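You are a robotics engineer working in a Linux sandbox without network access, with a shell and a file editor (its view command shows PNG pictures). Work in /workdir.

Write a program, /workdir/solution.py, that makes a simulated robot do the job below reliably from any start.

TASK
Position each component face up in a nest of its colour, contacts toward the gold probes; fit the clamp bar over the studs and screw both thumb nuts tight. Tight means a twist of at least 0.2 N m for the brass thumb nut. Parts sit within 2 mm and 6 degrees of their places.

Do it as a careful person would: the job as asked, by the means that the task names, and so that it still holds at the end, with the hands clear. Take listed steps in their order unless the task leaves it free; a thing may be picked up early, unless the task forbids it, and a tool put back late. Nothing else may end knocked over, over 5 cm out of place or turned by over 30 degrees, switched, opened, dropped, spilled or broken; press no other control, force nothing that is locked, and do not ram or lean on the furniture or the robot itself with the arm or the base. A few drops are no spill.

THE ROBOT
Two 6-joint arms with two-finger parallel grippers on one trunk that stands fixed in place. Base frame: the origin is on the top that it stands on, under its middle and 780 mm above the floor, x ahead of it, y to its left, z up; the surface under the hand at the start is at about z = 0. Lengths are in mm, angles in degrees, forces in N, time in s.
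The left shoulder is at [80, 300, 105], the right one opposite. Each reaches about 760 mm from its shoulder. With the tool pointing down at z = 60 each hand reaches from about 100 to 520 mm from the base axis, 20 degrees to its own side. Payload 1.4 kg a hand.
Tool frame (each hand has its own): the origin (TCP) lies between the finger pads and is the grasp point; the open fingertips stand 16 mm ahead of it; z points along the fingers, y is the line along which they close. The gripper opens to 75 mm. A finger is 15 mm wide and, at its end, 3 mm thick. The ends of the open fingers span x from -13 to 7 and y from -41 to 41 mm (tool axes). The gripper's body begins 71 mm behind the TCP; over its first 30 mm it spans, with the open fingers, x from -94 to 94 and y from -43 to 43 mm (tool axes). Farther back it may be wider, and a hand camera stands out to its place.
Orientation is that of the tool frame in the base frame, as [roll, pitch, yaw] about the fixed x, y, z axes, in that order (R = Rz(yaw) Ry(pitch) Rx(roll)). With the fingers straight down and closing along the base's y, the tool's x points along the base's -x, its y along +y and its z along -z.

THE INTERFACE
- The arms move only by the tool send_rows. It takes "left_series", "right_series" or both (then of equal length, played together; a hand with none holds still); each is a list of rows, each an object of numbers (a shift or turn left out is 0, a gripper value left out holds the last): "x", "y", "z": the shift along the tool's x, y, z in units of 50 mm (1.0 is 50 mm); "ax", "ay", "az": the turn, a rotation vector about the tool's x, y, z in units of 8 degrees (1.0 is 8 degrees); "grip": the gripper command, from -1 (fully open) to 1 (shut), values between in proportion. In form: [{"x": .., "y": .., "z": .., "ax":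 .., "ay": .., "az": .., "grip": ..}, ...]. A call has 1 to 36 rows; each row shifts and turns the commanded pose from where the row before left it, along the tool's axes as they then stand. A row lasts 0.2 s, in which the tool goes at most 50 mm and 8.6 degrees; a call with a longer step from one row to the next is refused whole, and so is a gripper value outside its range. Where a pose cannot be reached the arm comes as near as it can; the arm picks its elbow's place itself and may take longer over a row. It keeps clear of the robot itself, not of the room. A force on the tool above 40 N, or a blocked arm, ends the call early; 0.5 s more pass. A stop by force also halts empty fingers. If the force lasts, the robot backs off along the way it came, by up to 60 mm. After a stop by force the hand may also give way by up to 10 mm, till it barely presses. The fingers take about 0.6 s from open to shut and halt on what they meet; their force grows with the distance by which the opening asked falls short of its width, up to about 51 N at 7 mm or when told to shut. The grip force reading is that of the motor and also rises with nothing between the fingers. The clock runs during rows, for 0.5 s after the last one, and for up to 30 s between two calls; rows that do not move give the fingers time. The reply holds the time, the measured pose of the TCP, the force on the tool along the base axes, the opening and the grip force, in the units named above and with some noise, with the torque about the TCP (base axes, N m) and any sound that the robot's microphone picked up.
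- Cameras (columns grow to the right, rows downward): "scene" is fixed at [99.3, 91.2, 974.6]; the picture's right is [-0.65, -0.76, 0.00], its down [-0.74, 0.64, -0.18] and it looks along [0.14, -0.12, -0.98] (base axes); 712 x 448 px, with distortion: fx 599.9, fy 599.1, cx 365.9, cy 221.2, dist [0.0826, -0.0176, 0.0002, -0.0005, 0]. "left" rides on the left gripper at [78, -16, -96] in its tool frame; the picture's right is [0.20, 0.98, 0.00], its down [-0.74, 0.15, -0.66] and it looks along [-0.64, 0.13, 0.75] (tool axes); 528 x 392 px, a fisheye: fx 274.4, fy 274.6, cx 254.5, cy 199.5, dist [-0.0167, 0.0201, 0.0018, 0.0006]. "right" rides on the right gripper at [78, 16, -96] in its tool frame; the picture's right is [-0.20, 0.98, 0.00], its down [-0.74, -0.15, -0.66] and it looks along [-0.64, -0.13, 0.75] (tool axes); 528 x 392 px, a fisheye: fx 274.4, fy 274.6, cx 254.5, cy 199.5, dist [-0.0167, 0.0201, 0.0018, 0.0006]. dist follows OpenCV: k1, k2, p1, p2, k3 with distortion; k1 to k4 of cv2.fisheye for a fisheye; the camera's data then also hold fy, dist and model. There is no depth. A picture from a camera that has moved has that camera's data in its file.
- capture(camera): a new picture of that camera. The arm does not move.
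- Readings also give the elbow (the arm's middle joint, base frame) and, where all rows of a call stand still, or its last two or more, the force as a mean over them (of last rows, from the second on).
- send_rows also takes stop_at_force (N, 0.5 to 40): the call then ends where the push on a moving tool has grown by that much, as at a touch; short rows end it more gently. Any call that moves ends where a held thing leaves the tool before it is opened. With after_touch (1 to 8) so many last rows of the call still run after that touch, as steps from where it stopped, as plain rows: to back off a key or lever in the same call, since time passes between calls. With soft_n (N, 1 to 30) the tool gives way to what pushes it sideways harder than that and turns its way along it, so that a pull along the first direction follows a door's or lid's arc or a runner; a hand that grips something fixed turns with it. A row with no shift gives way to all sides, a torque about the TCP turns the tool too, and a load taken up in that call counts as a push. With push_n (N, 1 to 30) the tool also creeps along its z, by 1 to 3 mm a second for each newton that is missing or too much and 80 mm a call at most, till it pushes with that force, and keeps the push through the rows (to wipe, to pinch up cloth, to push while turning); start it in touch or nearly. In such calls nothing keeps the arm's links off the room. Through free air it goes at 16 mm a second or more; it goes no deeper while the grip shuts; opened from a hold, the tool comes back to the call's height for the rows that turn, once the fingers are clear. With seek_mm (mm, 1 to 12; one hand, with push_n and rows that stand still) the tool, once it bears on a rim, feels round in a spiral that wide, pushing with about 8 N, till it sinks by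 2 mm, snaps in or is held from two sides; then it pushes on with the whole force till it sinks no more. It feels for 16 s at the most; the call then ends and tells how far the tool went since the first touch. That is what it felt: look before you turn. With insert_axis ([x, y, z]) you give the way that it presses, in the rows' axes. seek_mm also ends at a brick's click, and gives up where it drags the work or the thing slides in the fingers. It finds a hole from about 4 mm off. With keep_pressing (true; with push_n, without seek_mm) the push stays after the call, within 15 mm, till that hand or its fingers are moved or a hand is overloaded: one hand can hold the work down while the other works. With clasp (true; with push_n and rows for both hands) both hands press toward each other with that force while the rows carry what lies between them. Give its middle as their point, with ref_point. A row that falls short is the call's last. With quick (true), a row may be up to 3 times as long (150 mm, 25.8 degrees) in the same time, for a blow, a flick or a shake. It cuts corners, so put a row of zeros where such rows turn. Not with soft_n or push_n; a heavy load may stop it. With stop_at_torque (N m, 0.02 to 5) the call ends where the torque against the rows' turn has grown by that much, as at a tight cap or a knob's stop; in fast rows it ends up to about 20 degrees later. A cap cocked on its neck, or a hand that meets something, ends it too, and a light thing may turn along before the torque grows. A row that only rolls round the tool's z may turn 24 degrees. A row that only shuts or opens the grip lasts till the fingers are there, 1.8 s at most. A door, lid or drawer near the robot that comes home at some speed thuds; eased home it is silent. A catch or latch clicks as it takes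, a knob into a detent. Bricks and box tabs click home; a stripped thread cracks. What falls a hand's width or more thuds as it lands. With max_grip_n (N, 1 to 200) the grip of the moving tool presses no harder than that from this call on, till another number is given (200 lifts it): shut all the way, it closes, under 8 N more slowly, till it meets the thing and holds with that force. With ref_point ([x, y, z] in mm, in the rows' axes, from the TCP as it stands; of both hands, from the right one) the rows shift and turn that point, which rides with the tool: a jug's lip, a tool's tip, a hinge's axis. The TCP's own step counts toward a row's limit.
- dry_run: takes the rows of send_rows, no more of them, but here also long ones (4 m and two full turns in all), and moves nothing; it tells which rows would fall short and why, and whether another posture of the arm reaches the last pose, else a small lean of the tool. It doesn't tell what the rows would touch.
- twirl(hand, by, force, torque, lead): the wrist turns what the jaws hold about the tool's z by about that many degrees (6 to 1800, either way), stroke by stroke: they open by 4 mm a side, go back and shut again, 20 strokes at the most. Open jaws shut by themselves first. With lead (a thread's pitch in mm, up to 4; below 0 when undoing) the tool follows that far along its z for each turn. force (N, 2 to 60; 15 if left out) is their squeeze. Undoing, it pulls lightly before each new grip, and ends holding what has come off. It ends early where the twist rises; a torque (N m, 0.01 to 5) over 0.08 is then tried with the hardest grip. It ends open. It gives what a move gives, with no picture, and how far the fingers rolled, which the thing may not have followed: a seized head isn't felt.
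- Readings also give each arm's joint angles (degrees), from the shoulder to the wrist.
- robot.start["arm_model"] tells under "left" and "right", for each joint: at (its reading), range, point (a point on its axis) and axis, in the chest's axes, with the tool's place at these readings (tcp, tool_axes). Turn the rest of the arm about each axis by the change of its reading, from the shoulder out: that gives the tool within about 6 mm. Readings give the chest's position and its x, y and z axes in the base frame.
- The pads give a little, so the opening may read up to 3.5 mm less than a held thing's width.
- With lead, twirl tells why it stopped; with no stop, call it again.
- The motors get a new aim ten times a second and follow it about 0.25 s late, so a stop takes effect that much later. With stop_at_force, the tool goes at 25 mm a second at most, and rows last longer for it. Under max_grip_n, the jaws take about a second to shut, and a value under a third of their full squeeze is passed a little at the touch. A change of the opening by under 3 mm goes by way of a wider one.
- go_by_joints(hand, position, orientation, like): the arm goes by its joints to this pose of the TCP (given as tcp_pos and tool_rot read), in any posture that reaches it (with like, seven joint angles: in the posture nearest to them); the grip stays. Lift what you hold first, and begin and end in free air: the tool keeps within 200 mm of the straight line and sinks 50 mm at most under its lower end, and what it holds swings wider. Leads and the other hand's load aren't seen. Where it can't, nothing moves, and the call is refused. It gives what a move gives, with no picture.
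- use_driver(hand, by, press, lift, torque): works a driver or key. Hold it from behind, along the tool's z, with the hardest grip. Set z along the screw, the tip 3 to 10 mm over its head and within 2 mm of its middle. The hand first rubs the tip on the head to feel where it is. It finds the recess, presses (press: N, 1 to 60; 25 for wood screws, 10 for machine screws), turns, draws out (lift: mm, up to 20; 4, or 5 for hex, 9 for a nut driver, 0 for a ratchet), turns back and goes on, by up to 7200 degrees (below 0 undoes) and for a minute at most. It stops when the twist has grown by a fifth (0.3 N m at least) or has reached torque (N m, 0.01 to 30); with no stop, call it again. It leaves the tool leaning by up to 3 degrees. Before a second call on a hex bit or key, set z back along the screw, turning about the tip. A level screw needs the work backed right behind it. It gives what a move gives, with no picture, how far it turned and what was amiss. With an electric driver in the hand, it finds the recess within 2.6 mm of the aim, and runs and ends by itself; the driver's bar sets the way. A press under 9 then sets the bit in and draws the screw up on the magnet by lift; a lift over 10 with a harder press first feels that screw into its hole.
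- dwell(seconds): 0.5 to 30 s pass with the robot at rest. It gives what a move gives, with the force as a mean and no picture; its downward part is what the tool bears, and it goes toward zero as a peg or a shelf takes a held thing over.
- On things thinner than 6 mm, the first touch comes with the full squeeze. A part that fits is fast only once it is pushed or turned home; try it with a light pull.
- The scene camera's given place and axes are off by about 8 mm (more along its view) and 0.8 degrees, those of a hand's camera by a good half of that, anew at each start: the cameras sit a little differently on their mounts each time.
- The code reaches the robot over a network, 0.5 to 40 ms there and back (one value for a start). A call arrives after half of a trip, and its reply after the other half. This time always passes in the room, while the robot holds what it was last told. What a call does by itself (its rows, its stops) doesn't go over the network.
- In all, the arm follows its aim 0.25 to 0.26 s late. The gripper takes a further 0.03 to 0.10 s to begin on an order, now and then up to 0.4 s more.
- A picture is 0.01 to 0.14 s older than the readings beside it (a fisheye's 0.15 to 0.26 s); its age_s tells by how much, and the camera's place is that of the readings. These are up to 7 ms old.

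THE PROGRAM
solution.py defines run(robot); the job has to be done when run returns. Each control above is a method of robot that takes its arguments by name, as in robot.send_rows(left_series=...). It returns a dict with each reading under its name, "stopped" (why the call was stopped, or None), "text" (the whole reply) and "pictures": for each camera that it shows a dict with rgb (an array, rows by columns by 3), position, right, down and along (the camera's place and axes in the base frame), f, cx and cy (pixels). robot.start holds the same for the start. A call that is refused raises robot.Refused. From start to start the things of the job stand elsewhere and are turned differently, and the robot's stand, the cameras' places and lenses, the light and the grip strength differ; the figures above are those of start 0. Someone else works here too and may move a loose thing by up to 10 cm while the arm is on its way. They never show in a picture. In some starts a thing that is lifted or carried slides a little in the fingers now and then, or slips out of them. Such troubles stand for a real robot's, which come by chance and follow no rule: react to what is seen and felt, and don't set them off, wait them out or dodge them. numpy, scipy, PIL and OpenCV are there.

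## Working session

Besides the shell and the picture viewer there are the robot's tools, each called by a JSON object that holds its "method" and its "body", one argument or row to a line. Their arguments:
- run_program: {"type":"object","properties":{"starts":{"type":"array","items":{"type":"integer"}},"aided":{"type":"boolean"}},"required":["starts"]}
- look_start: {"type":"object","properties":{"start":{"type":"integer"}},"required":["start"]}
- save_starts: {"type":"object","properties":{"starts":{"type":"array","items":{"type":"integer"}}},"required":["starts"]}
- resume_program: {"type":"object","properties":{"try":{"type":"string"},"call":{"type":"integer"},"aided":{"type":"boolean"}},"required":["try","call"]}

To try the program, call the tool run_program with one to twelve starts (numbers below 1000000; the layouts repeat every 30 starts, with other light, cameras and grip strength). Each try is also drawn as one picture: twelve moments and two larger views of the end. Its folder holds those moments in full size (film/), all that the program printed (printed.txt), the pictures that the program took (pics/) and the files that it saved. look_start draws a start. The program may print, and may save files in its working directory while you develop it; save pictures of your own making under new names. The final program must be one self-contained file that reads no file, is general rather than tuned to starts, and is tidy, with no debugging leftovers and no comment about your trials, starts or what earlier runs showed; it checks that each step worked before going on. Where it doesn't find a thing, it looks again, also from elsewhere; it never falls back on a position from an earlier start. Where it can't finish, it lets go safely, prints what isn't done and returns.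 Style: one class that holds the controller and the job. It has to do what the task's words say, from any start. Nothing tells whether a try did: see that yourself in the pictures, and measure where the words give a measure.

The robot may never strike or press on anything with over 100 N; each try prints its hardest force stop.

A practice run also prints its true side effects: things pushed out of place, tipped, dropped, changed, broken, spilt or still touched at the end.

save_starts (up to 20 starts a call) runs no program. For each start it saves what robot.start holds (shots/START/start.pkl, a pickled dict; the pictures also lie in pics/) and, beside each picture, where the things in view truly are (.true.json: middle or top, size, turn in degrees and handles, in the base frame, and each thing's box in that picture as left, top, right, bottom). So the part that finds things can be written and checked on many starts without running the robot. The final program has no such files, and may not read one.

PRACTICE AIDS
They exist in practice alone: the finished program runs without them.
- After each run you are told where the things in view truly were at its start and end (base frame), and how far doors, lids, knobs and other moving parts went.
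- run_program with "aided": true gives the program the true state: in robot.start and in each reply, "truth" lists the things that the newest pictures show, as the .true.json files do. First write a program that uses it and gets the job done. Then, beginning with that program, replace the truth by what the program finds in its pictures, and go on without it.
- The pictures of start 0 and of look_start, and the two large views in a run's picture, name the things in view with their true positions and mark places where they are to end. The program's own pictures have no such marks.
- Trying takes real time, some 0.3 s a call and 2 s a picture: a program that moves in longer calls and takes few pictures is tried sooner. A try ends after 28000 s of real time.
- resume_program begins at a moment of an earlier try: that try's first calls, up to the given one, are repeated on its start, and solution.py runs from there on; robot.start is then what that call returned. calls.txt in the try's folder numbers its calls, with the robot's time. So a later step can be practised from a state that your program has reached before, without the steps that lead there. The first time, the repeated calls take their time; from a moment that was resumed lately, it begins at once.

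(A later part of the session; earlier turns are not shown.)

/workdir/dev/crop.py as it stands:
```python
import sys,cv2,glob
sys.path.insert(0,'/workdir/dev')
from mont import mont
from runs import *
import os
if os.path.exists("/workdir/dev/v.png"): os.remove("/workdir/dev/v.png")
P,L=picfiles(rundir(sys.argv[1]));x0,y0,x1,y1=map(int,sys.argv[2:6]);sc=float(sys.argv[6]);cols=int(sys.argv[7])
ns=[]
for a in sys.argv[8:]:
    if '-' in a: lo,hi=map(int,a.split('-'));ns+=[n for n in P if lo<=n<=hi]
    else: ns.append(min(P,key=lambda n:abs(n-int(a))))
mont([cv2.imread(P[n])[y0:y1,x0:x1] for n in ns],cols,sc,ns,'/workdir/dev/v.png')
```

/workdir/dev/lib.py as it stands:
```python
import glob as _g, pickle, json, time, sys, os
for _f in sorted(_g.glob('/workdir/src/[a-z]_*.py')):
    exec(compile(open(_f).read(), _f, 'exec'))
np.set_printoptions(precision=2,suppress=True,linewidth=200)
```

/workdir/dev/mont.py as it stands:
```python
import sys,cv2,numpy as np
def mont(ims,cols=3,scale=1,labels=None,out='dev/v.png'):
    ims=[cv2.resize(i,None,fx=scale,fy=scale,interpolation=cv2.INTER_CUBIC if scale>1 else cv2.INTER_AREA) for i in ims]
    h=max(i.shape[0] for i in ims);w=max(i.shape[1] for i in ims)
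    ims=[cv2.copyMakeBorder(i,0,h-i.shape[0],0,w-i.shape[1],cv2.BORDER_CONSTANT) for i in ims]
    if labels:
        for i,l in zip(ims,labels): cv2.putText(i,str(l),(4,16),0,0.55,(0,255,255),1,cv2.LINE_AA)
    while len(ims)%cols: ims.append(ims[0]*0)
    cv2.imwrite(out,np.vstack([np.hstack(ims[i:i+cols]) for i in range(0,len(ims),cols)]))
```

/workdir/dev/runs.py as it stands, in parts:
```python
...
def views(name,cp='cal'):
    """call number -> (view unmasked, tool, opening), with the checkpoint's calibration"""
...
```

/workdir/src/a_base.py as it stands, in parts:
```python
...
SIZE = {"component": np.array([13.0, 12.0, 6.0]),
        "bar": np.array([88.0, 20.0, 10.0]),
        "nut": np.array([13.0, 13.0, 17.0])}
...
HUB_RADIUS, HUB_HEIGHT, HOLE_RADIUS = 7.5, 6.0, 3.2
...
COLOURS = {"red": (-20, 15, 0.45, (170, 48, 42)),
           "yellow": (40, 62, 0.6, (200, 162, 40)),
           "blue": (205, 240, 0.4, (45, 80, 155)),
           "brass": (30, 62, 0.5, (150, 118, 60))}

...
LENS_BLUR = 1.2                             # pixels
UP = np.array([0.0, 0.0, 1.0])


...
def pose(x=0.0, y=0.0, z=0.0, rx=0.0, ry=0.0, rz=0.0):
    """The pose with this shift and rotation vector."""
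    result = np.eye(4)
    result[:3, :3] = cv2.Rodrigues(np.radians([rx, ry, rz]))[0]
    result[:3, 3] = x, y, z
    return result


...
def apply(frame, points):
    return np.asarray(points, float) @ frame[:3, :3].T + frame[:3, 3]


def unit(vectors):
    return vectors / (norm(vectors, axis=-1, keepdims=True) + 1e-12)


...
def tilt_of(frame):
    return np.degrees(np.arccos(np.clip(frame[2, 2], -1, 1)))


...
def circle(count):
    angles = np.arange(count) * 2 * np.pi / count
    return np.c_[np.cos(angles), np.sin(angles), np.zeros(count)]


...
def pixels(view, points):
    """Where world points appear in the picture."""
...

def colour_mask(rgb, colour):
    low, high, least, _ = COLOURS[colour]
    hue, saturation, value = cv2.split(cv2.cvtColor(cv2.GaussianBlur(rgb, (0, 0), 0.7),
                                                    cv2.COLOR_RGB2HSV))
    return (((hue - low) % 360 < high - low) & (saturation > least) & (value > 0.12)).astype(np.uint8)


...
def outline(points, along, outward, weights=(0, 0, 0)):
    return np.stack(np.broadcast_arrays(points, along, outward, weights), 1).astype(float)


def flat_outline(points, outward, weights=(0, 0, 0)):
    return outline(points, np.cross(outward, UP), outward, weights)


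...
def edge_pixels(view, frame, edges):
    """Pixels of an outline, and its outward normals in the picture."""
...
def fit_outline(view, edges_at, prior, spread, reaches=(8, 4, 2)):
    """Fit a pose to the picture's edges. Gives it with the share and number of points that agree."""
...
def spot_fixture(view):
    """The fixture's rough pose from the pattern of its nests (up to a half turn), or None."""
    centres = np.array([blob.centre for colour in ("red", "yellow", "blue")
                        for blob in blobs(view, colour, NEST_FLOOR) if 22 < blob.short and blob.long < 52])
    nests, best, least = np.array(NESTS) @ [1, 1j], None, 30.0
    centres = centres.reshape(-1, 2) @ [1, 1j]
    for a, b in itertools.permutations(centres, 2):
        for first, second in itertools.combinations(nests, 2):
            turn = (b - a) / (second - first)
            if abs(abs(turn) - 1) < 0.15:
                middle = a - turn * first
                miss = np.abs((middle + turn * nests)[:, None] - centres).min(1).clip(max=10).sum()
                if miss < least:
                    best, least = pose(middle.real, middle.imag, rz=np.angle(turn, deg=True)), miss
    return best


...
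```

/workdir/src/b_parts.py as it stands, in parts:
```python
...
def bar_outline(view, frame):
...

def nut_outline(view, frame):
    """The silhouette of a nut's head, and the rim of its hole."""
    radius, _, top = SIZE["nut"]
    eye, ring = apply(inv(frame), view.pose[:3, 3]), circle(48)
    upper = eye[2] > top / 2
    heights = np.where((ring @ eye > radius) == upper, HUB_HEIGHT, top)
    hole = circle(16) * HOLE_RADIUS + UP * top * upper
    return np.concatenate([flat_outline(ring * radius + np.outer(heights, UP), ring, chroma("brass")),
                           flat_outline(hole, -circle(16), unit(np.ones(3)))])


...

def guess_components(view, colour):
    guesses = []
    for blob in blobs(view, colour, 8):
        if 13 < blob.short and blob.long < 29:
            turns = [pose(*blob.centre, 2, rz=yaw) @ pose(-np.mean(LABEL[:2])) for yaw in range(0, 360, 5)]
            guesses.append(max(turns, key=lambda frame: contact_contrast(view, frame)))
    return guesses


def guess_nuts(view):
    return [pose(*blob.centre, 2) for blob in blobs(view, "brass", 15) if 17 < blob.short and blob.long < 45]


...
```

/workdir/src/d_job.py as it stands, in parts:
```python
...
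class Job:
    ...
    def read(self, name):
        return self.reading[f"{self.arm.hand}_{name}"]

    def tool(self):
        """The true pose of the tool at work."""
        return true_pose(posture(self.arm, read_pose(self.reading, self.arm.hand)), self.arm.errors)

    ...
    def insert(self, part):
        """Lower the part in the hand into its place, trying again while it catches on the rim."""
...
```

{"method": "run_program", "body": {
  "starts": [2,6],
  "aided": true
}}

```text
start 2: the program ran to its end; ended at 68 s after 64 calls; force stops 0; side effects: none; picture: runs/013_start2/film.png
truly, at the start (base frame, mm): test fixture middle [235.0, 120.0, 28.0], turned -27.0 degrees; red component middle [211.0, 270.0, 7.0], turned 137.0 degrees; blue component middle [250.0, 414.0, 7.0], turned -125.0 degrees; yellow component middle [329.0, 255.0, 7.0], turned 97.0 degrees; blue component middle [331.0, 400.0, 7.0], turned -73.0 degrees; yellow component middle [398.0, 214.0, 3.0], turned -139.0 degrees; red component middle [270.0, 348.0, 7.0], turned 122.0 degrees; clamp bar middle [390.0, 348.0, 9.0], turned -90.0 degrees; brass thumb nut middle [227.0, 490.0, 9.0], turned 154.0 degrees; brass thumb nut middle [270.0, 240.0, 11.0], turned 179.0 degrees; air hose middle [439.0, -333.0, 82.0]; finished component middle [401.0, -307.0, 27.0], turned -90.0 degrees; finished component middle [401.0, -274.0, 27.0], turned -91.0 degrees; finished component middle [444.0, -306.0, 27.0], turned -91.0 degrees; finished component middle [358.0, -241.0, 27.0], turned -88.0 degrees; finished component middle [444.0, -240.0, 27.0], turned -88.0 degrees
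truly, at the end (base frame, mm): test fixture middle [235.0, 120.0, 28.0], turned -27.0 degrees; red component middle [211.0, 270.0, 7.0], turned 137.0 degrees; yellow component middle [329.0, 255.0, 7.0], turned 97.0 degrees; blue component middle [331.0, 400.0, 7.0], turned -73.0 degrees; yellow component middle [398.0, 214.0, 3.0], turned -139.0 degrees; red component middle [270.0, 348.0, 7.0], turned 122.0 degrees; clamp bar middle [390.0, 348.0, 9.0], turned -90.0 degrees; brass thumb nut middle [270.0, 240.0, 11.0], turned 179.0 degrees; parts mat middle [300.0, 348.0, 2.0], turned -90.0 degrees; hex key middle [225.0, -440.0, 3.0], turned -75.0 degrees; pliers middle [217.0, -631.0, 8.0], turned -86.0 degrees; raw component middle [468.0, 237.0, 7.0], turned -83.0 degrees; raw component middle [468.0, 185.0, 7.0], turned -89.0 degrees; raw component middle [468.0, 133.0, 7.0], turned -83.0 degrees; parts tray middle [500.0, 185.0, 6.0], turned -90.0 degrees; raw component middle [520.0, 237.0, 7.0], turned -87.0 degrees
truly, parts that move: pressure knob turns from 0 (shut) to 280 (open) degrees: 200 at the start, 200 to 200 on the way, 200 at the end; first near bristle tuft turns from 0 (shut) to 50 (open) degrees: 0 at the start, 0 to 0 on the way, 0 at the end; first near bristle tips slides from 0 (shut) to 28 (open) mm: -0 at the start, -0 to -0 on the way, -0 at the end

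start 6: the program ran to its end; ended at 66 s after 64 calls; force stops 0; side effects: none; picture: runs/013_start6/film.png
truly, at the start (base frame, mm): test fixture middle [223.0, 34.0, 28.0], turned 23.0 degrees; red component middle [223.0, 159.0, 7.0], turned 107.0 degrees; blue component middle [225.0, 291.0, 7.0], turned 6.0 degrees; yellow component middle [242.0, 345.0, 7.0], turned -102.0 degrees; blue component middle [271.0, 169.0, 7.0], turned 28.0 degrees; yellow component middle [221.0, 394.0, 3.0], turned 85.0 degrees; red component middle [219.0, 204.0, 7.0], turned 91.0 degrees; clamp bar middle [390.0, 248.0, 9.0], turned -90.0 degrees; brass thumb nut middle [318.0, 322.0, 13.0], turned 176.0 degrees; brass thumb nut middle [341.0, 145.0, 11.0], turned 97.0 degrees; finished component middle [401.0, -308.0, 27.0], turned -89.0 degrees; finished component middle [401.0, -275.0, 27.0], turned -90.0 degrees; finished component middle [358.0, -275.0, 27.0], turned -89.0 degrees; finished component middle [444.0, -307.0, 27.0], turned -89.0 degrees; finished component middle [444.0, -274.0, 27.0], turned -90.0 degrees; finished component middle [358.0, -341.0, 27.0], turned -88.0 degrees
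truly, at the end (base frame, mm): test fixture middle [223.0, 34.0, 28.0], turned 23.0 degrees; red component middle [223.0, 159.0, 7.0], turned 107.0 degrees; blue component middle [225.0, 291.0, 7.0], turned 6.0 degrees; yellow component middle [242.0, 345.0, 7.0], turned -102.0 degrees; blue component middle [271.0, 169.0, 7.0], turned 28.0 degrees; yellow component middle [221.0, 394.0, 3.0], turned 85.0 degrees; red component middle [219.0, 204.0, 7.0], turned 91.0 degrees; clamp bar middle [390.0, 248.0, 9.0], turned -90.0 degrees; brass thumb nut middle [318.0, 322.0, 13.0], turned 176.0 degrees; brass thumb nut middle [341.0, 145.0, 11.0], turned 97.0 degrees; parts mat middle [300.0, 248.0, 2.0], turned -90.0 degrees; raw component middle [468.0, 137.0, 7.0], turned -83.0 degrees; raw component middle [468.0, 85.0, 7.0], turned -89.0 degrees; hex key middle [225.0, -540.0, 3.0], turned -75.0 degrees; raw component middle [468.0, 33.0, 7.0], turned -83.0 degrees; parts tray middle [500.0, 85.0, 6.0], turned -90.0 degrees
truly, parts that move: parts scale tare button slides from 0 (shut) to 2 (open) mm: -0 at the start, -0 to -0 on the way, -0 at the end
```

```bash
cd /workdir && tail -n 3 runs/013_start*/out.txt | cut -c1-300; python3 dev/crop.py 013_start2 190 70 320 200 1.4 9 24-100; cp dev/v.png dev/m0.png;  python3 dev/crop.py 013_start6 190 70 320 200 1.4 9 24-100; python3 -c "
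import cv2,numpy as np
cv2.imwrite('dev/v.png',np.vstack([cv2.imread('dev/m0.png'),cv2.imread('dev/v.png')]))"
```

```text
==> runs/013_start2/out.txt <==
[23 26] {'name': 'brass thumb nut', 'centre': [227.0, 490.0, 9.0], 'size': [26.0, 26.0, 17.0], 'yaw': 154.0, 'tilt': 0, 'foot_top_z': [0.0, 17.0]} [221.85 480.53   1.87  -0.67  -0.18   1.43] 0.625
[29 37] {'name': 'brass thumb nut', 'centre': [270.0, 240.0, 11.0], 'size': [26.0, 26.0, 17.0], 'yaw': 179.0, 'tilt': 45, 'foot_top_z': [-7.0, 29.0]} [270.49 231.51   1.74   0.17   0.03  -1.13] 0.71875
[64 68] real 63 cpu 3

==> runs/013_start6/out.txt <==
[23 27] {'name': 'brass thumb nut', 'centre': [318.0, 322.0, 13.0], 'size': [26.0, 26.0, 17.0], 'yaw': 176.0, 'tilt': 0, 'foot_top_z': [4.0, 21.0]} [314.77 319.06   1.74  -0.48   0.07   6.11] 0.640625
[29 36] {'name': 'brass thumb nut', 'centre': [341.0, 145.0, 11.0], 'size': [26.0, 26.0, 17.0], 'yaw': 97.0, 'tilt': 48, 'foot_top_z': [-7.0, 29.0]} [340.15 139.62   1.8    0.37  -0.21   4.1 ] 0.59375
[64 66] real 63 cpu 3
```

View /workdir/dev/v.png

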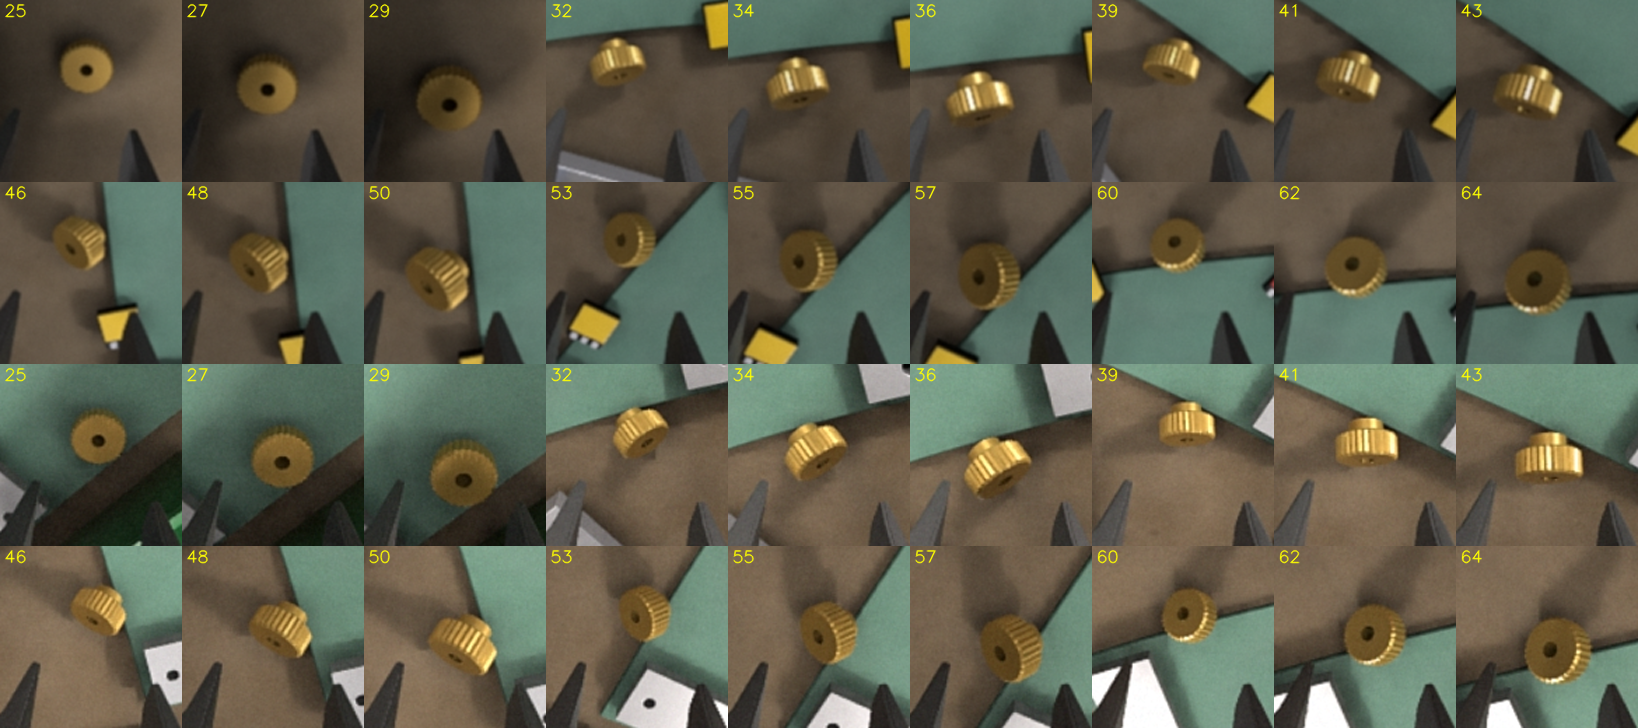

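```bash
cd /workdir && python3 - <<'EOF'
p='src/b_parts.py';s=open(p).read()
a=s.index('def nut_outline');b=s.index('def guess_components')
s=s[:a]+'''def drum_outline(eye, radius, low, high):
    """The silhouette of a cylinder about z."""
    ring, aside = circle(int(3.2 * radius)), np.arccos(min(1.0, radius / norm(eye[:2])))
    facing, pieces = ring @ eye > radius, []
    for height, shows in ((low, eye[2] < low), (high, eye[2] > high)):
        pieces.append(outline(ring * radius + height * UP, np.cross(ring, UP),
                              ring * 0.1 + UP * (2 * height - low - high), BRASS)[facing != shows])
    for angle in np.arctan2(eye[1], eye[0]) + np.array([-aside, aside]) if aside > 1.2 else ():
        out = np.array([np.cos(angle), np.sin(angle), 0])
        pieces.append(outline(out * radius + np.outer(np.arange(low + 1.5, high - 1, 2.5), UP), UP, out, BRASS))
    return np.concatenate(pieces)


def nut_outline(view, frame):
    """The silhouette of a nut, and the rim of its hole."""
    radius, _, top = SIZE["nut"]
    eye = apply(inv(frame), view.pose[:3, 3])
    hub = drum_outline(eye, HUB_RADIUS, 0.0, HUB_HEIGHT)
    head = drum_outline(eye, radius - 0.3, HUB_HEIGHT + 0.2, top - 0.2)
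    spots, normals = edge_pixels(view, frame, head)
    beyond = ((pixels(view, apply(frame, hub[:, 0]))[:, None] - spots) * normals).sum(-1).max(1)
    pieces = [head, hub[beyond > 1.5]]
    if abs(unit(eye - top / 2 * UP)[2]) > 0.4:
        pieces.append(flat_outline(circle(16) * HOLE_RADIUS + UP * top * (eye[2] > 0), -circle(16), BRIGHTNESS))
    return np.concatenate(pieces)


def fit_nut(view, prior, spread):
    red, green, blue = cv2.split(view.rgb)
    warm = np.minimum(red, green)
    brass = np.clip((warm - blue) / (warm + blue + 0.02), 0.1, 0.36)
    view = Record(**{**vars(view), "light": np.dstack([brass, view.light.mean(-1), np.zeros_like(brass)])})
    return fit_outline(view, lambda frame: nut_outline(view, frame), prior, spread)[:2]


def fit_part(view, kind, prior, spread):
    """A part's pose near prior, and how well the picture bears it out, from 0 to 1."""
    if kind == "bar":
        return fit_outline(view, lambda frame: bar_outline(view, frame), prior, spread)[:2]
    return (fit_component if kind == "component" else fit_nut)(view, prior, spread)


'''+s[b:]
open(p,'w').write(s)
p='src/a_base.py';s=open(p).read()
s=s.replace('''UP = np.array([0.0, 0.0, 1.0])
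''','''BRASS, BRIGHTNESS = (1, 0, 0), (0, 1, 0)     # the channels of the picture that nuts are fitted to
UP = np.array([0.0, 0.0, 1.0])
''')
open(p,'w').write(s)
EOF
cat > dev/tn.py <<'EOF'
import sys;sys.path.insert(0,'/workdir/dev')
from lib import *
import runs
from mont import mont
def overlay(v,f,size=70,sc=3,raw=None):
    c=pixels(v,apply(f,[0,0,10])).round();im=cv2.getRectSubPix((v.rgb[...,::-1].clip(0,1)*255).astype(np.uint8) if raw is None else raw,(size+1,size+1),tuple(map(float,c)))
    im=cv2.resize(im,None,fx=sc,fy=sc,interpolation=cv2.INTER_CUBIC)
    for p in pixels(v,apply(f,nut_outline(v,f)[:,0])): cv2.circle(im,tuple((((p-c+size/2)+.5)*sc-.5).round().astype(int).tolist()),1,(255,0,255),-1)
    return im
if __name__=='__main__':
  ims=[];lab=[]
  for r in('013_start2','013_start6'):
    j,V=runs.views(r)
    for n,e in V.items():
        if n<24: continue
        v=e.view;t0=time.time()
        g=min(guess_nuts(v),key=lambda g:norm(g[:2,3]-e.tool[:2,3]))
        st=[g]+[g@pose(z=9,rz=y)@pose(ry=47)@pose(z=-11) for y in range(0,360,45)]
        fs=[fit_part(v,'nut',s,[5,5,3,1,1,1] if i==0 else [5,5,5,12,4,12]) for i,s in enumerate(st)]
        f,q=max(fs,key=lambda p:p[1])
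        print(n,np.array([p[1] for p in fs]),apply(f,[0,0,8.5]),round(tilt_of(f)),round(np.degrees(np.arctan2(f[1,2],f[0,2]))),round(time.time()-t0,2))
        ims.append(overlay(v,f,sc=2.4));lab.append('%d %.2f'%(n,q))
  mont(ims,9,1,lab,'/workdir/dev/v.png')
EOF
python3 dev/tn.py
```

```text
25 [0.83 0.67 0.5  0.55 0.52 0.72 0.58 0.27 0.75] [216.19 478.31  13.99] 0 -142 0.17
27 [0.72 0.58 0.47 0.51 0.49 0.62 0.7  0.53 0.69] [216.23 477.95  12.76] 1 160 0.18
29 [0.8  0.53 0.47 0.31 0.43 0.59 0.64 0.61 0.72] [216.74 478.02  11.26] 1 131 0.19
32 [0.33 0.49 0.53 0.47 0.48 0.44 0.41 0.47 0.52] [267.78 229.53  11.26] 52 59 0.2
34 [0.33 0.43 0.41 0.25 0.48 0.32 0.41 0.49 0.52] [268.14 233.17  10.11] 40 -56 0.18
36 [0.33 0.36 0.38 0.28 0.45 0.21 0.32 0.59 0.34] [268.26 233.23  12.49] 43 -72 0.14
39 [0.22 0.4  0.48 0.5  0.27 0.42 0.45 0.53 0.43] [265.79 236.82  18.57] 46 -78 0.13
41 [0.28 0.39 0.47 0.45 0.31 0.38 0.42 0.43 0.47] [267.8  230.47  -0.12] 43 -25 0.14
43 [0.27 0.4  0.5  0.38 0.33 0.27 0.31 0.44 0.41] [264.67 230.69   6.93] 46 41 0.14
46 [0.39 0.17 0.45 0.45 0.45 0.48 0.48 0.6  0.62] [264.94 233.85  15.94] 47 -65 0.13
48 [0.36 0.34 0.48 0.5  0.34 0.45 0.45 0.45 0.59] [264.97 234.04  15.51] 44 -62 0.14
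50 [0.38 0.4  0.46 0.52 0.3  0.39 0.39 0.41 0.49] [267.81 231.53  11.69] 44 102 0.14
53 [0.56 0.51 0.46 0.6  0.52 0.53 0.61 0.81 0.83] [266.97 233.33   8.23] 46 -64 0.14
55 [0.58 0.52 0.4  0.56 0.48 0.47 0.66 0.83 0.8 ] [267.49 233.52   7.25] 46 -69 0.14
57 [0.5  0.46 0.36 0.54 0.41 0.39 0.62 0.81 0.81] [267.95 233.41   7.29] 47 -70 0.15
60 [0.62 0.58 0.51 0.47 0.56 0.48 0.67 0.91 0.84] [266.85 233.22   9.54] 47 -73 0.15
62 [0.64 0.56 0.47 0.51 0.46 0.47 0.62 0.84 0.84] [266.46 232.42  10.42] 46 -74 0.16
64 [0.59 0.5  0.41 0.49 0.47 0.47 0.48 0.75 0.78] [266.35 232.65   9.35] 45 -68 0.14
25 [0.88 0.55 0.61 0.56 0.61 0.66 0.62 0.67 0.69] [314.48 321.28  10.32] 1 -117 0.15
27 [0.84 0.47 0.4  0.6  0.62 0.64 0.69 0.56 0.59] [314.63 321.49   8.95] 1 -88 0.16
29 [0.88 0.44 0.53 0.49 0.62 0.7  0.66 0.64 0.58] [314.5  320.7    9.09] 1 -69 0.15
32 [0.34 0.47 0.41 0.47 0.34 0.39 0.38 0.4  0.51] [338.49 142.22  11.19] 46 -54 0.14
34 [0.39 0.41 0.39 0.38 0.38 0.44 0.36 0.41 0.52] [338.45 142.83  11.35] 47 -53 0.16
36 [0.36 0.39 0.31 0.27 0.39 0.31 0.4  0.47 0.45] [338.42 144.71  10.46] 39 -85 0.16
39 [0.36 0.34 0.31 0.38 0.52 0.5  0.41 0.36 0.65] [337.63 143.82  12.32] 47 -57 0.17
41 [0.22 0.34 0.28 0.36 0.25 0.38 0.27 0.35 0.44] [338.72 140.79   4.99] 38 -52 0.15
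43 [0.17 0.33 0.34 0.33 0.25 0.36 0.34 0.33 0.28] [338.32 141.4    6.46] 51 178 0.15
46 [0.56 0.42 0.43 0.5  0.41 0.48 0.5  0.49 0.79] [338.22 142.13   8.86] 48 -60 0.16
48 [0.47 0.36 0.31 0.42 0.41 0.34 0.3  0.38 0.57] [338.4  142.09   7.98] 48 -60 0.17
50 [0.36 0.33 0.42 0.34 0.44 0.41 0.48 0.49 0.47] [338.8  141.94   3.75] 38 -81 0.17
53 [0.53 0.49 0.44 0.56 0.61 0.5  0.64 0.68 0.82] [337.58 142.48   9.59] 50 -58 0.16
55 [0.53 0.34 0.5  0.51 0.42 0.42 0.58 0.74 0.83] [337.65 142.32   6.27] 49 -60 0.17
57 [0.5  0.25 0.53 0.56 0.5  0.38 0.61 0.68 0.8 ] [337.93 142.14   7.61] 49 -59 0.17
60 [0.64 0.59 0.51 0.57 0.66 0.62 0.66 0.67 0.81] [337.37 143.27   5.75] 46 -56 0.16
62 [0.52 0.52 0.5  0.54 0.37 0.56 0.59 0.78 0.73] [337.89 142.07   7.71] 47 -66 0.16
64 [0.5  0.38 0.39 0.5  0.41 0.58 0.52 0.69 0.77] [337.12 142.42   6.68] 46 -57 0.16
```

View /workdir/dev/v.png

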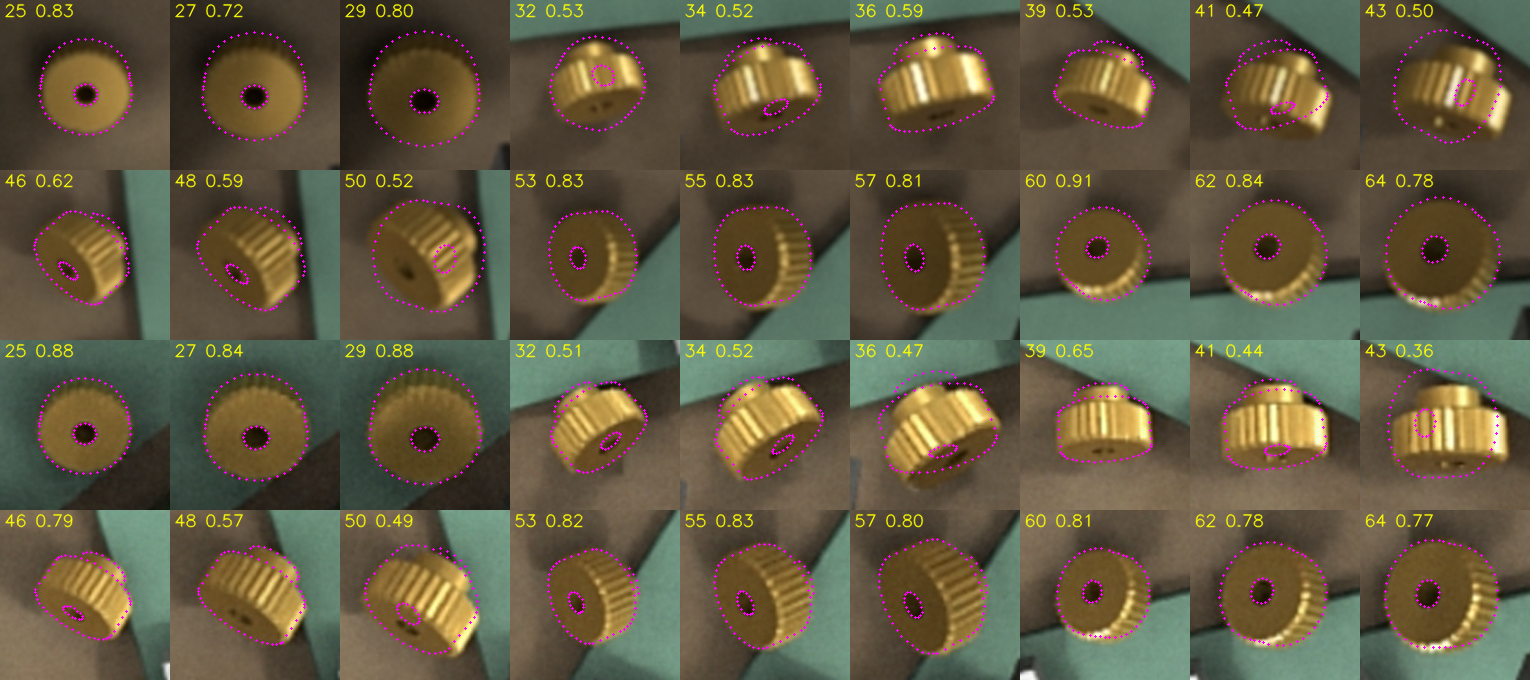

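```bash
cd /workdir && python3 - <<'EOF'
p='src/b_parts.py';s=open(p).read()
s=s.replace('''    brass = np.clip((warm - blue) / (warm + blue + 0.02), 0.1, 0.36)
''','''    brass = np.clip((warm - blue) / np.clip(warm + blue, 0.15, 0.7), 0.1, 0.4)
''')
open(p,'w').write(s)
EOF
cat > dev/tn2.py <<'EOF'
from tn import *
ims=[]
for r in('013_start2','013_start6'):
    j,V=runs.views(r)
    for n in(29,36,43,50,64):
        e=V[n];v=e.view
        g=min(guess_nuts(v),key=lambda g:norm(g[:2,3]-e.tool[:2,3]))
        st=[g]+[g@pose(z=9,rz=y)@pose(ry=47)@pose(z=-11) for y in range(0,360,45)]
        fs=[fit_part(v,'nut',s,[5,5,3,1,1,1] if i==0 else [5,5,5,12,4,12]) for i,s in enumerate(st)]
        f,q=max(fs,key=lambda p:p[1]);print(n,q,apply(f,[0,0,8.5]),round(tilt_of(f)))
        red, green, blue = cv2.split(v.rgb);warm = np.minimum(red, green)
        br=(warm - blue) / np.clip(warm + blue, 0.15, 0.7)
        ims.append(np.vstack([overlay(v,f,sc=4.4),overlay(v,f,sc=4.4,raw=cv2.merge([(br.clip(0,0.6)/0.6*255).astype(np.uint8)]*3))]))
mont(ims,5,1,None,'/workdir/dev/v.png')
EOF
cd dev && python3 tn2.py
```

```text
29 0.828125 [216.75 478.23  10.99] 1
36 0.559322033898305 [267.91 232.63  10.99] 40
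43 0.46875 [267.47 226.9   -1.8 ] 44
50 0.59375 [268.56 231.24   9.47] 44
64 0.734375 [266.79 233.26   8.85] 47
29 0.84375 [314.5  320.69   9.11] 1
36 0.4666666666666667 [338.37 144.2    9.44] 39
43 0.453125 [338.58 141.23   5.52] 52
50 0.4473684210526316 [336.38 142.62  11.33] 46
64 0.75 [337.01 141.82   8.24] 47
```

View /workdir/dev/v.png

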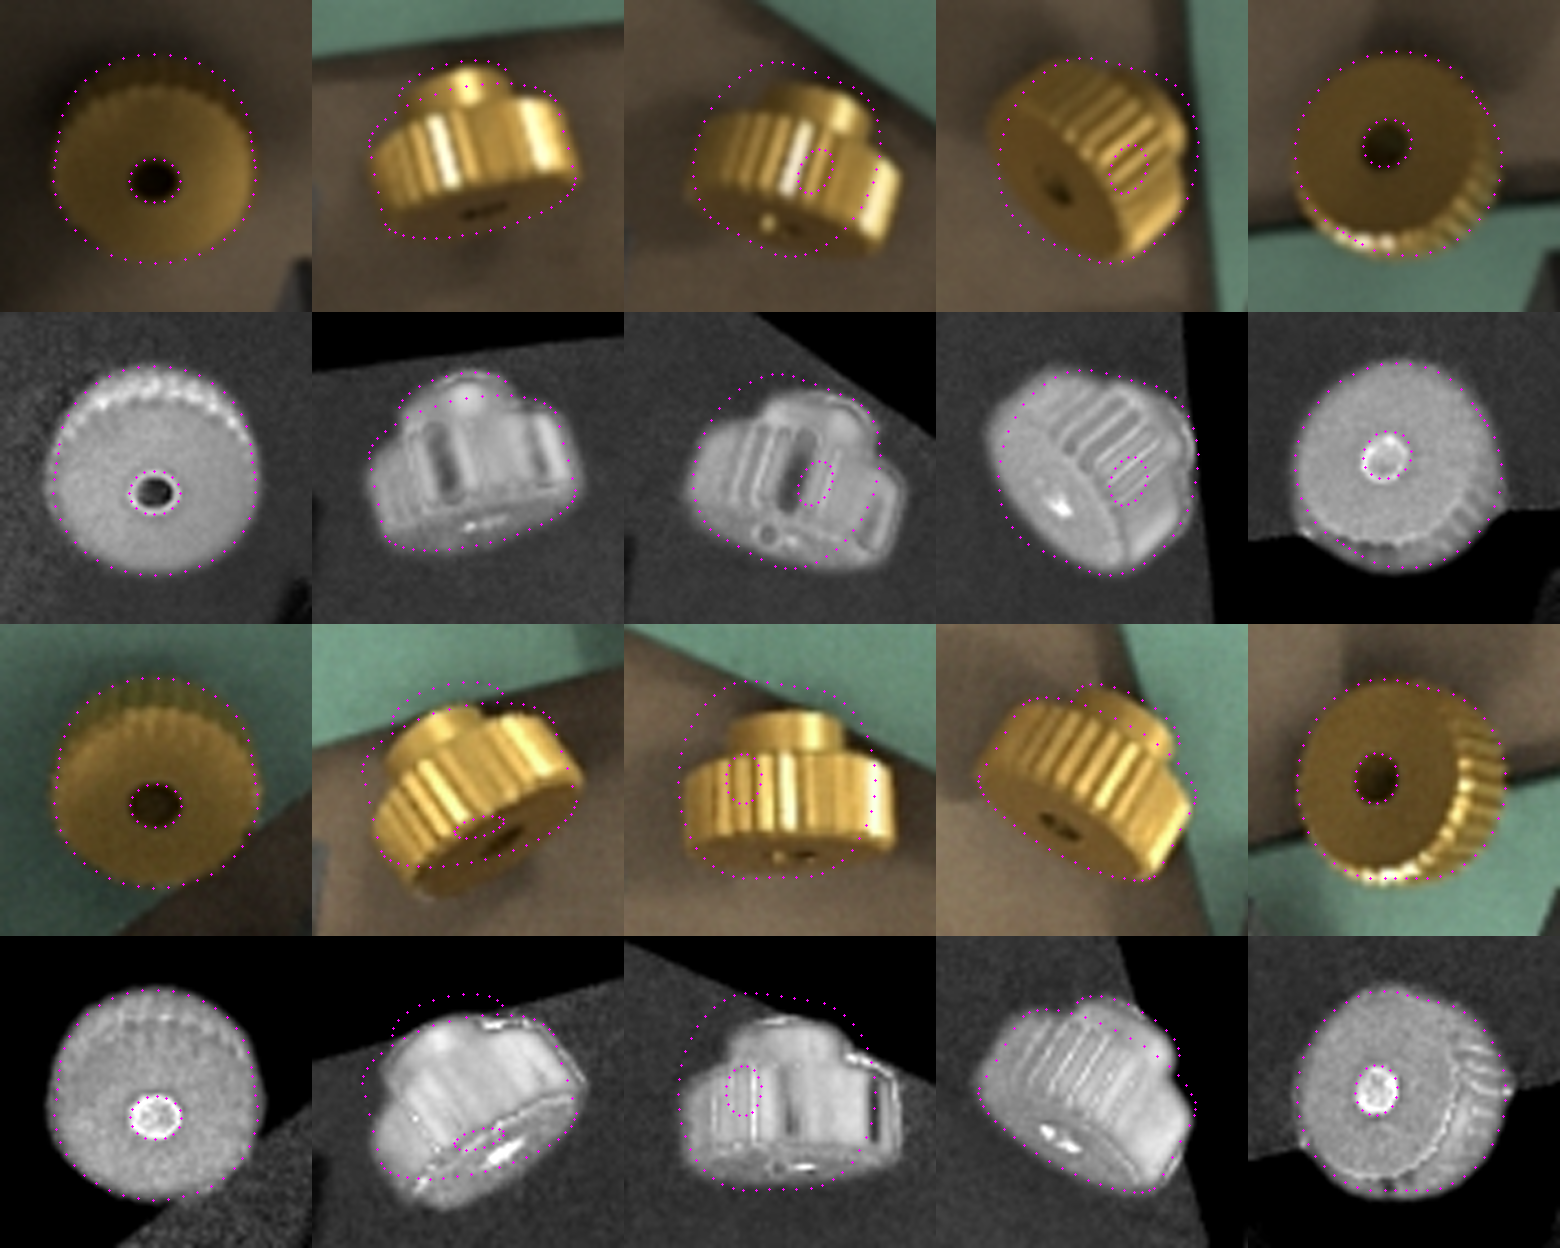

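```bash
cd /workdir && python3 - <<'EOF'
p='src/b_parts.py';s=open(p).read()
s=s.replace('''    red, green, blue = cv2.split(view.rgb)
    warm = np.minimum(red, green)
    brass = np.clip((warm - blue) / np.clip(warm + blue, 0.15, 0.7), 0.1, 0.4)
''','''    brass = np.clip(brassiness(view.rgb), 0.12, 0.38)
''')
s=s.replace("ring * 0.1 + UP * (2 * height - low - high), BRASS)","ring + UP * np.sign(2 * height - low - high), BRASS)")
open(p,'w').write(s)
p='src/a_base.py';s=open(p).read()
s=s.replace('''(45, 80, 155)),
           "brass": (30, 62, 0.5, (150, 118, 60))}''','''(45, 80, 155))}''')
s=s.replace('''def colour_mask(rgb, colour):
''','''def brassiness(rgb):
    """About 0.4 on brass, in light or shade and with its glints filled in, and 0.1 on the table."""
    warm, blue = rgb[..., :2].min(-1), rgb[..., 2]
    return cv2.morphologyEx((warm - blue) / np.clip(warm + blue, 0.15, 0.8), cv2.MORPH_CLOSE, np.ones((5, 5)))


def colour_mask(rgb, colour):
    if colour == "brass":
        return (brassiness(cv2.GaussianBlur(rgb, (0, 0), 0.7)) > 0.26).astype(np.uint8)
''')
s=s.replace('for colour in ("red", "yellow", "blue")','for colour in COLOURS')
open(p,'w').write(s)
EOF
cd dev && python3 tn.py
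```

```text
25 [0.81 0.67 0.53 0.51 0.52 0.72 0.61 0.25 0.77] [216.18 478.31  13.92] 0 -151 0.23
27 [0.8  0.55 0.48 0.44 0.53 0.58 0.7  0.59 0.7 ] [216.15 478.63  11.6 ] 0 -168 0.21
29 [0.84 0.53 0.51 0.39 0.49 0.53 0.66 0.59 0.64] [216.7  478.37  10.72] 1 128 0.22
32 [0.33 0.39 0.52 0.31 0.48 0.36 0.42 0.49 0.53] [268.02 232.87  10.53] 41 -49 0.22
34 [0.34 0.44 0.38 0.25 0.45 0.2  0.35 0.52 0.48] [268.03 233.64  11.98] 42 -74 0.22
36 [0.28 0.42 0.39 0.28 0.34 0.21 0.28 0.38 0.31] [266.67 231.76  11.68] 43 -15 0.24
39 [0.34 0.37 0.5  0.55 0.45 0.45 0.42 0.51 0.42] [267.66 230.91  10.88] 45 79 0.23
41 [0.34 0.37 0.42 0.44 0.38 0.41 0.39 0.44 0.38] [267.52 234.39  10.83] 41 -80 0.24
43 [0.28 0.43 0.34 0.39 0.34 0.31 0.41 0.37 0.28] [266.24 229.43   2.64] 46 -8 0.24
46 [0.42 0.19 0.4  0.55 0.39 0.5  0.52 0.68 0.68] [264.97 233.82  15.77] 47 -65 0.23
48 [0.42 0.31 0.42 0.47 0.34 0.45 0.44 0.57 0.59] [264.85 233.95  16.05] 47 -65 0.23
50 [0.33 0.39 0.39 0.61 0.39 0.44 0.38 0.53 0.51] [270.63 230.87   5.45] 43 93 0.22
53 [0.55 0.51 0.42 0.59 0.47 0.55 0.64 0.84 0.83] [267.81 233.94   6.22] 47 -69 0.22
55 [0.56 0.53 0.4  0.57 0.45 0.48 0.66 0.81 0.81] [267.84 233.72   6.41] 46 -69 0.22
57 [0.55 0.46 0.42 0.51 0.53 0.39 0.62 0.83 0.83] [268.11 233.48   6.96] 48 -70 0.23
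60 [0.59 0.59 0.53 0.55 0.56 0.48 0.67 0.89 0.8 ] [266.85 233.54   8.64] 46 -72 0.21
62 [0.59 0.53 0.45 0.51 0.52 0.5  0.69 0.8  0.75] [266.57 232.59  10.15] 45 -73 0.22
64 [0.58 0.5  0.41 0.63 0.41 0.5  0.52 0.72 0.73] [266.27 232.31  10.22] 45 -67 0.21
25 [0.97 0.55 0.58 0.52 0.58 0.69 0.64 0.66 0.67] [314.5  321.37  10.28] 1 -116 0.22
27 [0.89 0.5  0.48 0.54 0.67 0.67 0.62 0.62 0.55] [314.75 321.63   8.75] 1 -97 0.22
29 [0.89 0.46 0.4  0.51 0.62 0.7  0.59 0.66 0.56] [314.8  321.     8.34] 1 -55 0.23
32 [0.36 0.45 0.39 0.52 0.39 0.28 0.39 0.37 0.55] [338.46 142.2   10.72] 46 -53 0.24
34 [0.47 0.38 0.33 0.33 0.39 0.22 0.38 0.37 0.51] [338.05 141.81   9.43] 47 -53 0.22
36 [0.34 0.41 0.42 0.38 0.47 0.31 0.36 0.43 0.47] [338.21 142.07   9.13] 45 -50 0.25
39 [0.27 0.37 0.33 0.39 0.27 0.45 0.31 0.33 0.62] [338.09 143.05  10.29] 46 -56 0.25
41 [0.25 0.26 0.27 0.34 0.23 0.33 0.3  0.36 0.55] [338.07 144.14  12.19] 45 -54 0.23
43 [0.28 0.36 0.28 0.34 0.2  0.31 0.21 0.36 0.58] [338.2  143.58  10.7 ] 45 -56 0.22
46 [0.52 0.42 0.42 0.48 0.34 0.38 0.55 0.41 0.72] [338.53 142.16   8.3 ] 48 -60 0.22
48 [0.48 0.4  0.34 0.38 0.42 0.34 0.5  0.36 0.7 ] [338.57 141.95   7.71] 49 -60 0.22
50 [0.48 0.31 0.36 0.45 0.39 0.38 0.5  0.42 0.67] [339.18 141.41   6.03] 47 -60 0.24
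53 [0.53 0.41 0.39 0.55 0.59 0.53 0.67 0.72 0.87] [338.17 142.84   8.31] 50 -59 0.22
55 [0.5  0.38 0.45 0.51 0.41 0.36 0.56 0.72 0.77] [337.96 142.52   5.58] 50 -60 0.22
57 [0.48 0.27 0.39 0.56 0.48 0.55 0.55 0.66 0.79] [338.24 142.32   6.97] 49 -58 0.23
60 [0.58 0.53 0.53 0.47 0.67 0.64 0.69 0.72 0.78] [337.69 143.27   6.97] 48 -60 0.24
62 [0.56 0.55 0.42 0.41 0.53 0.58 0.58 0.73 0.72] [338.55 142.59   7.25] 48 -73 0.24
64 [0.5  0.52 0.38 0.49 0.53 0.52 0.59 0.48 0.81] [337.25 142.22   7.29] 46 -58 0.23
```

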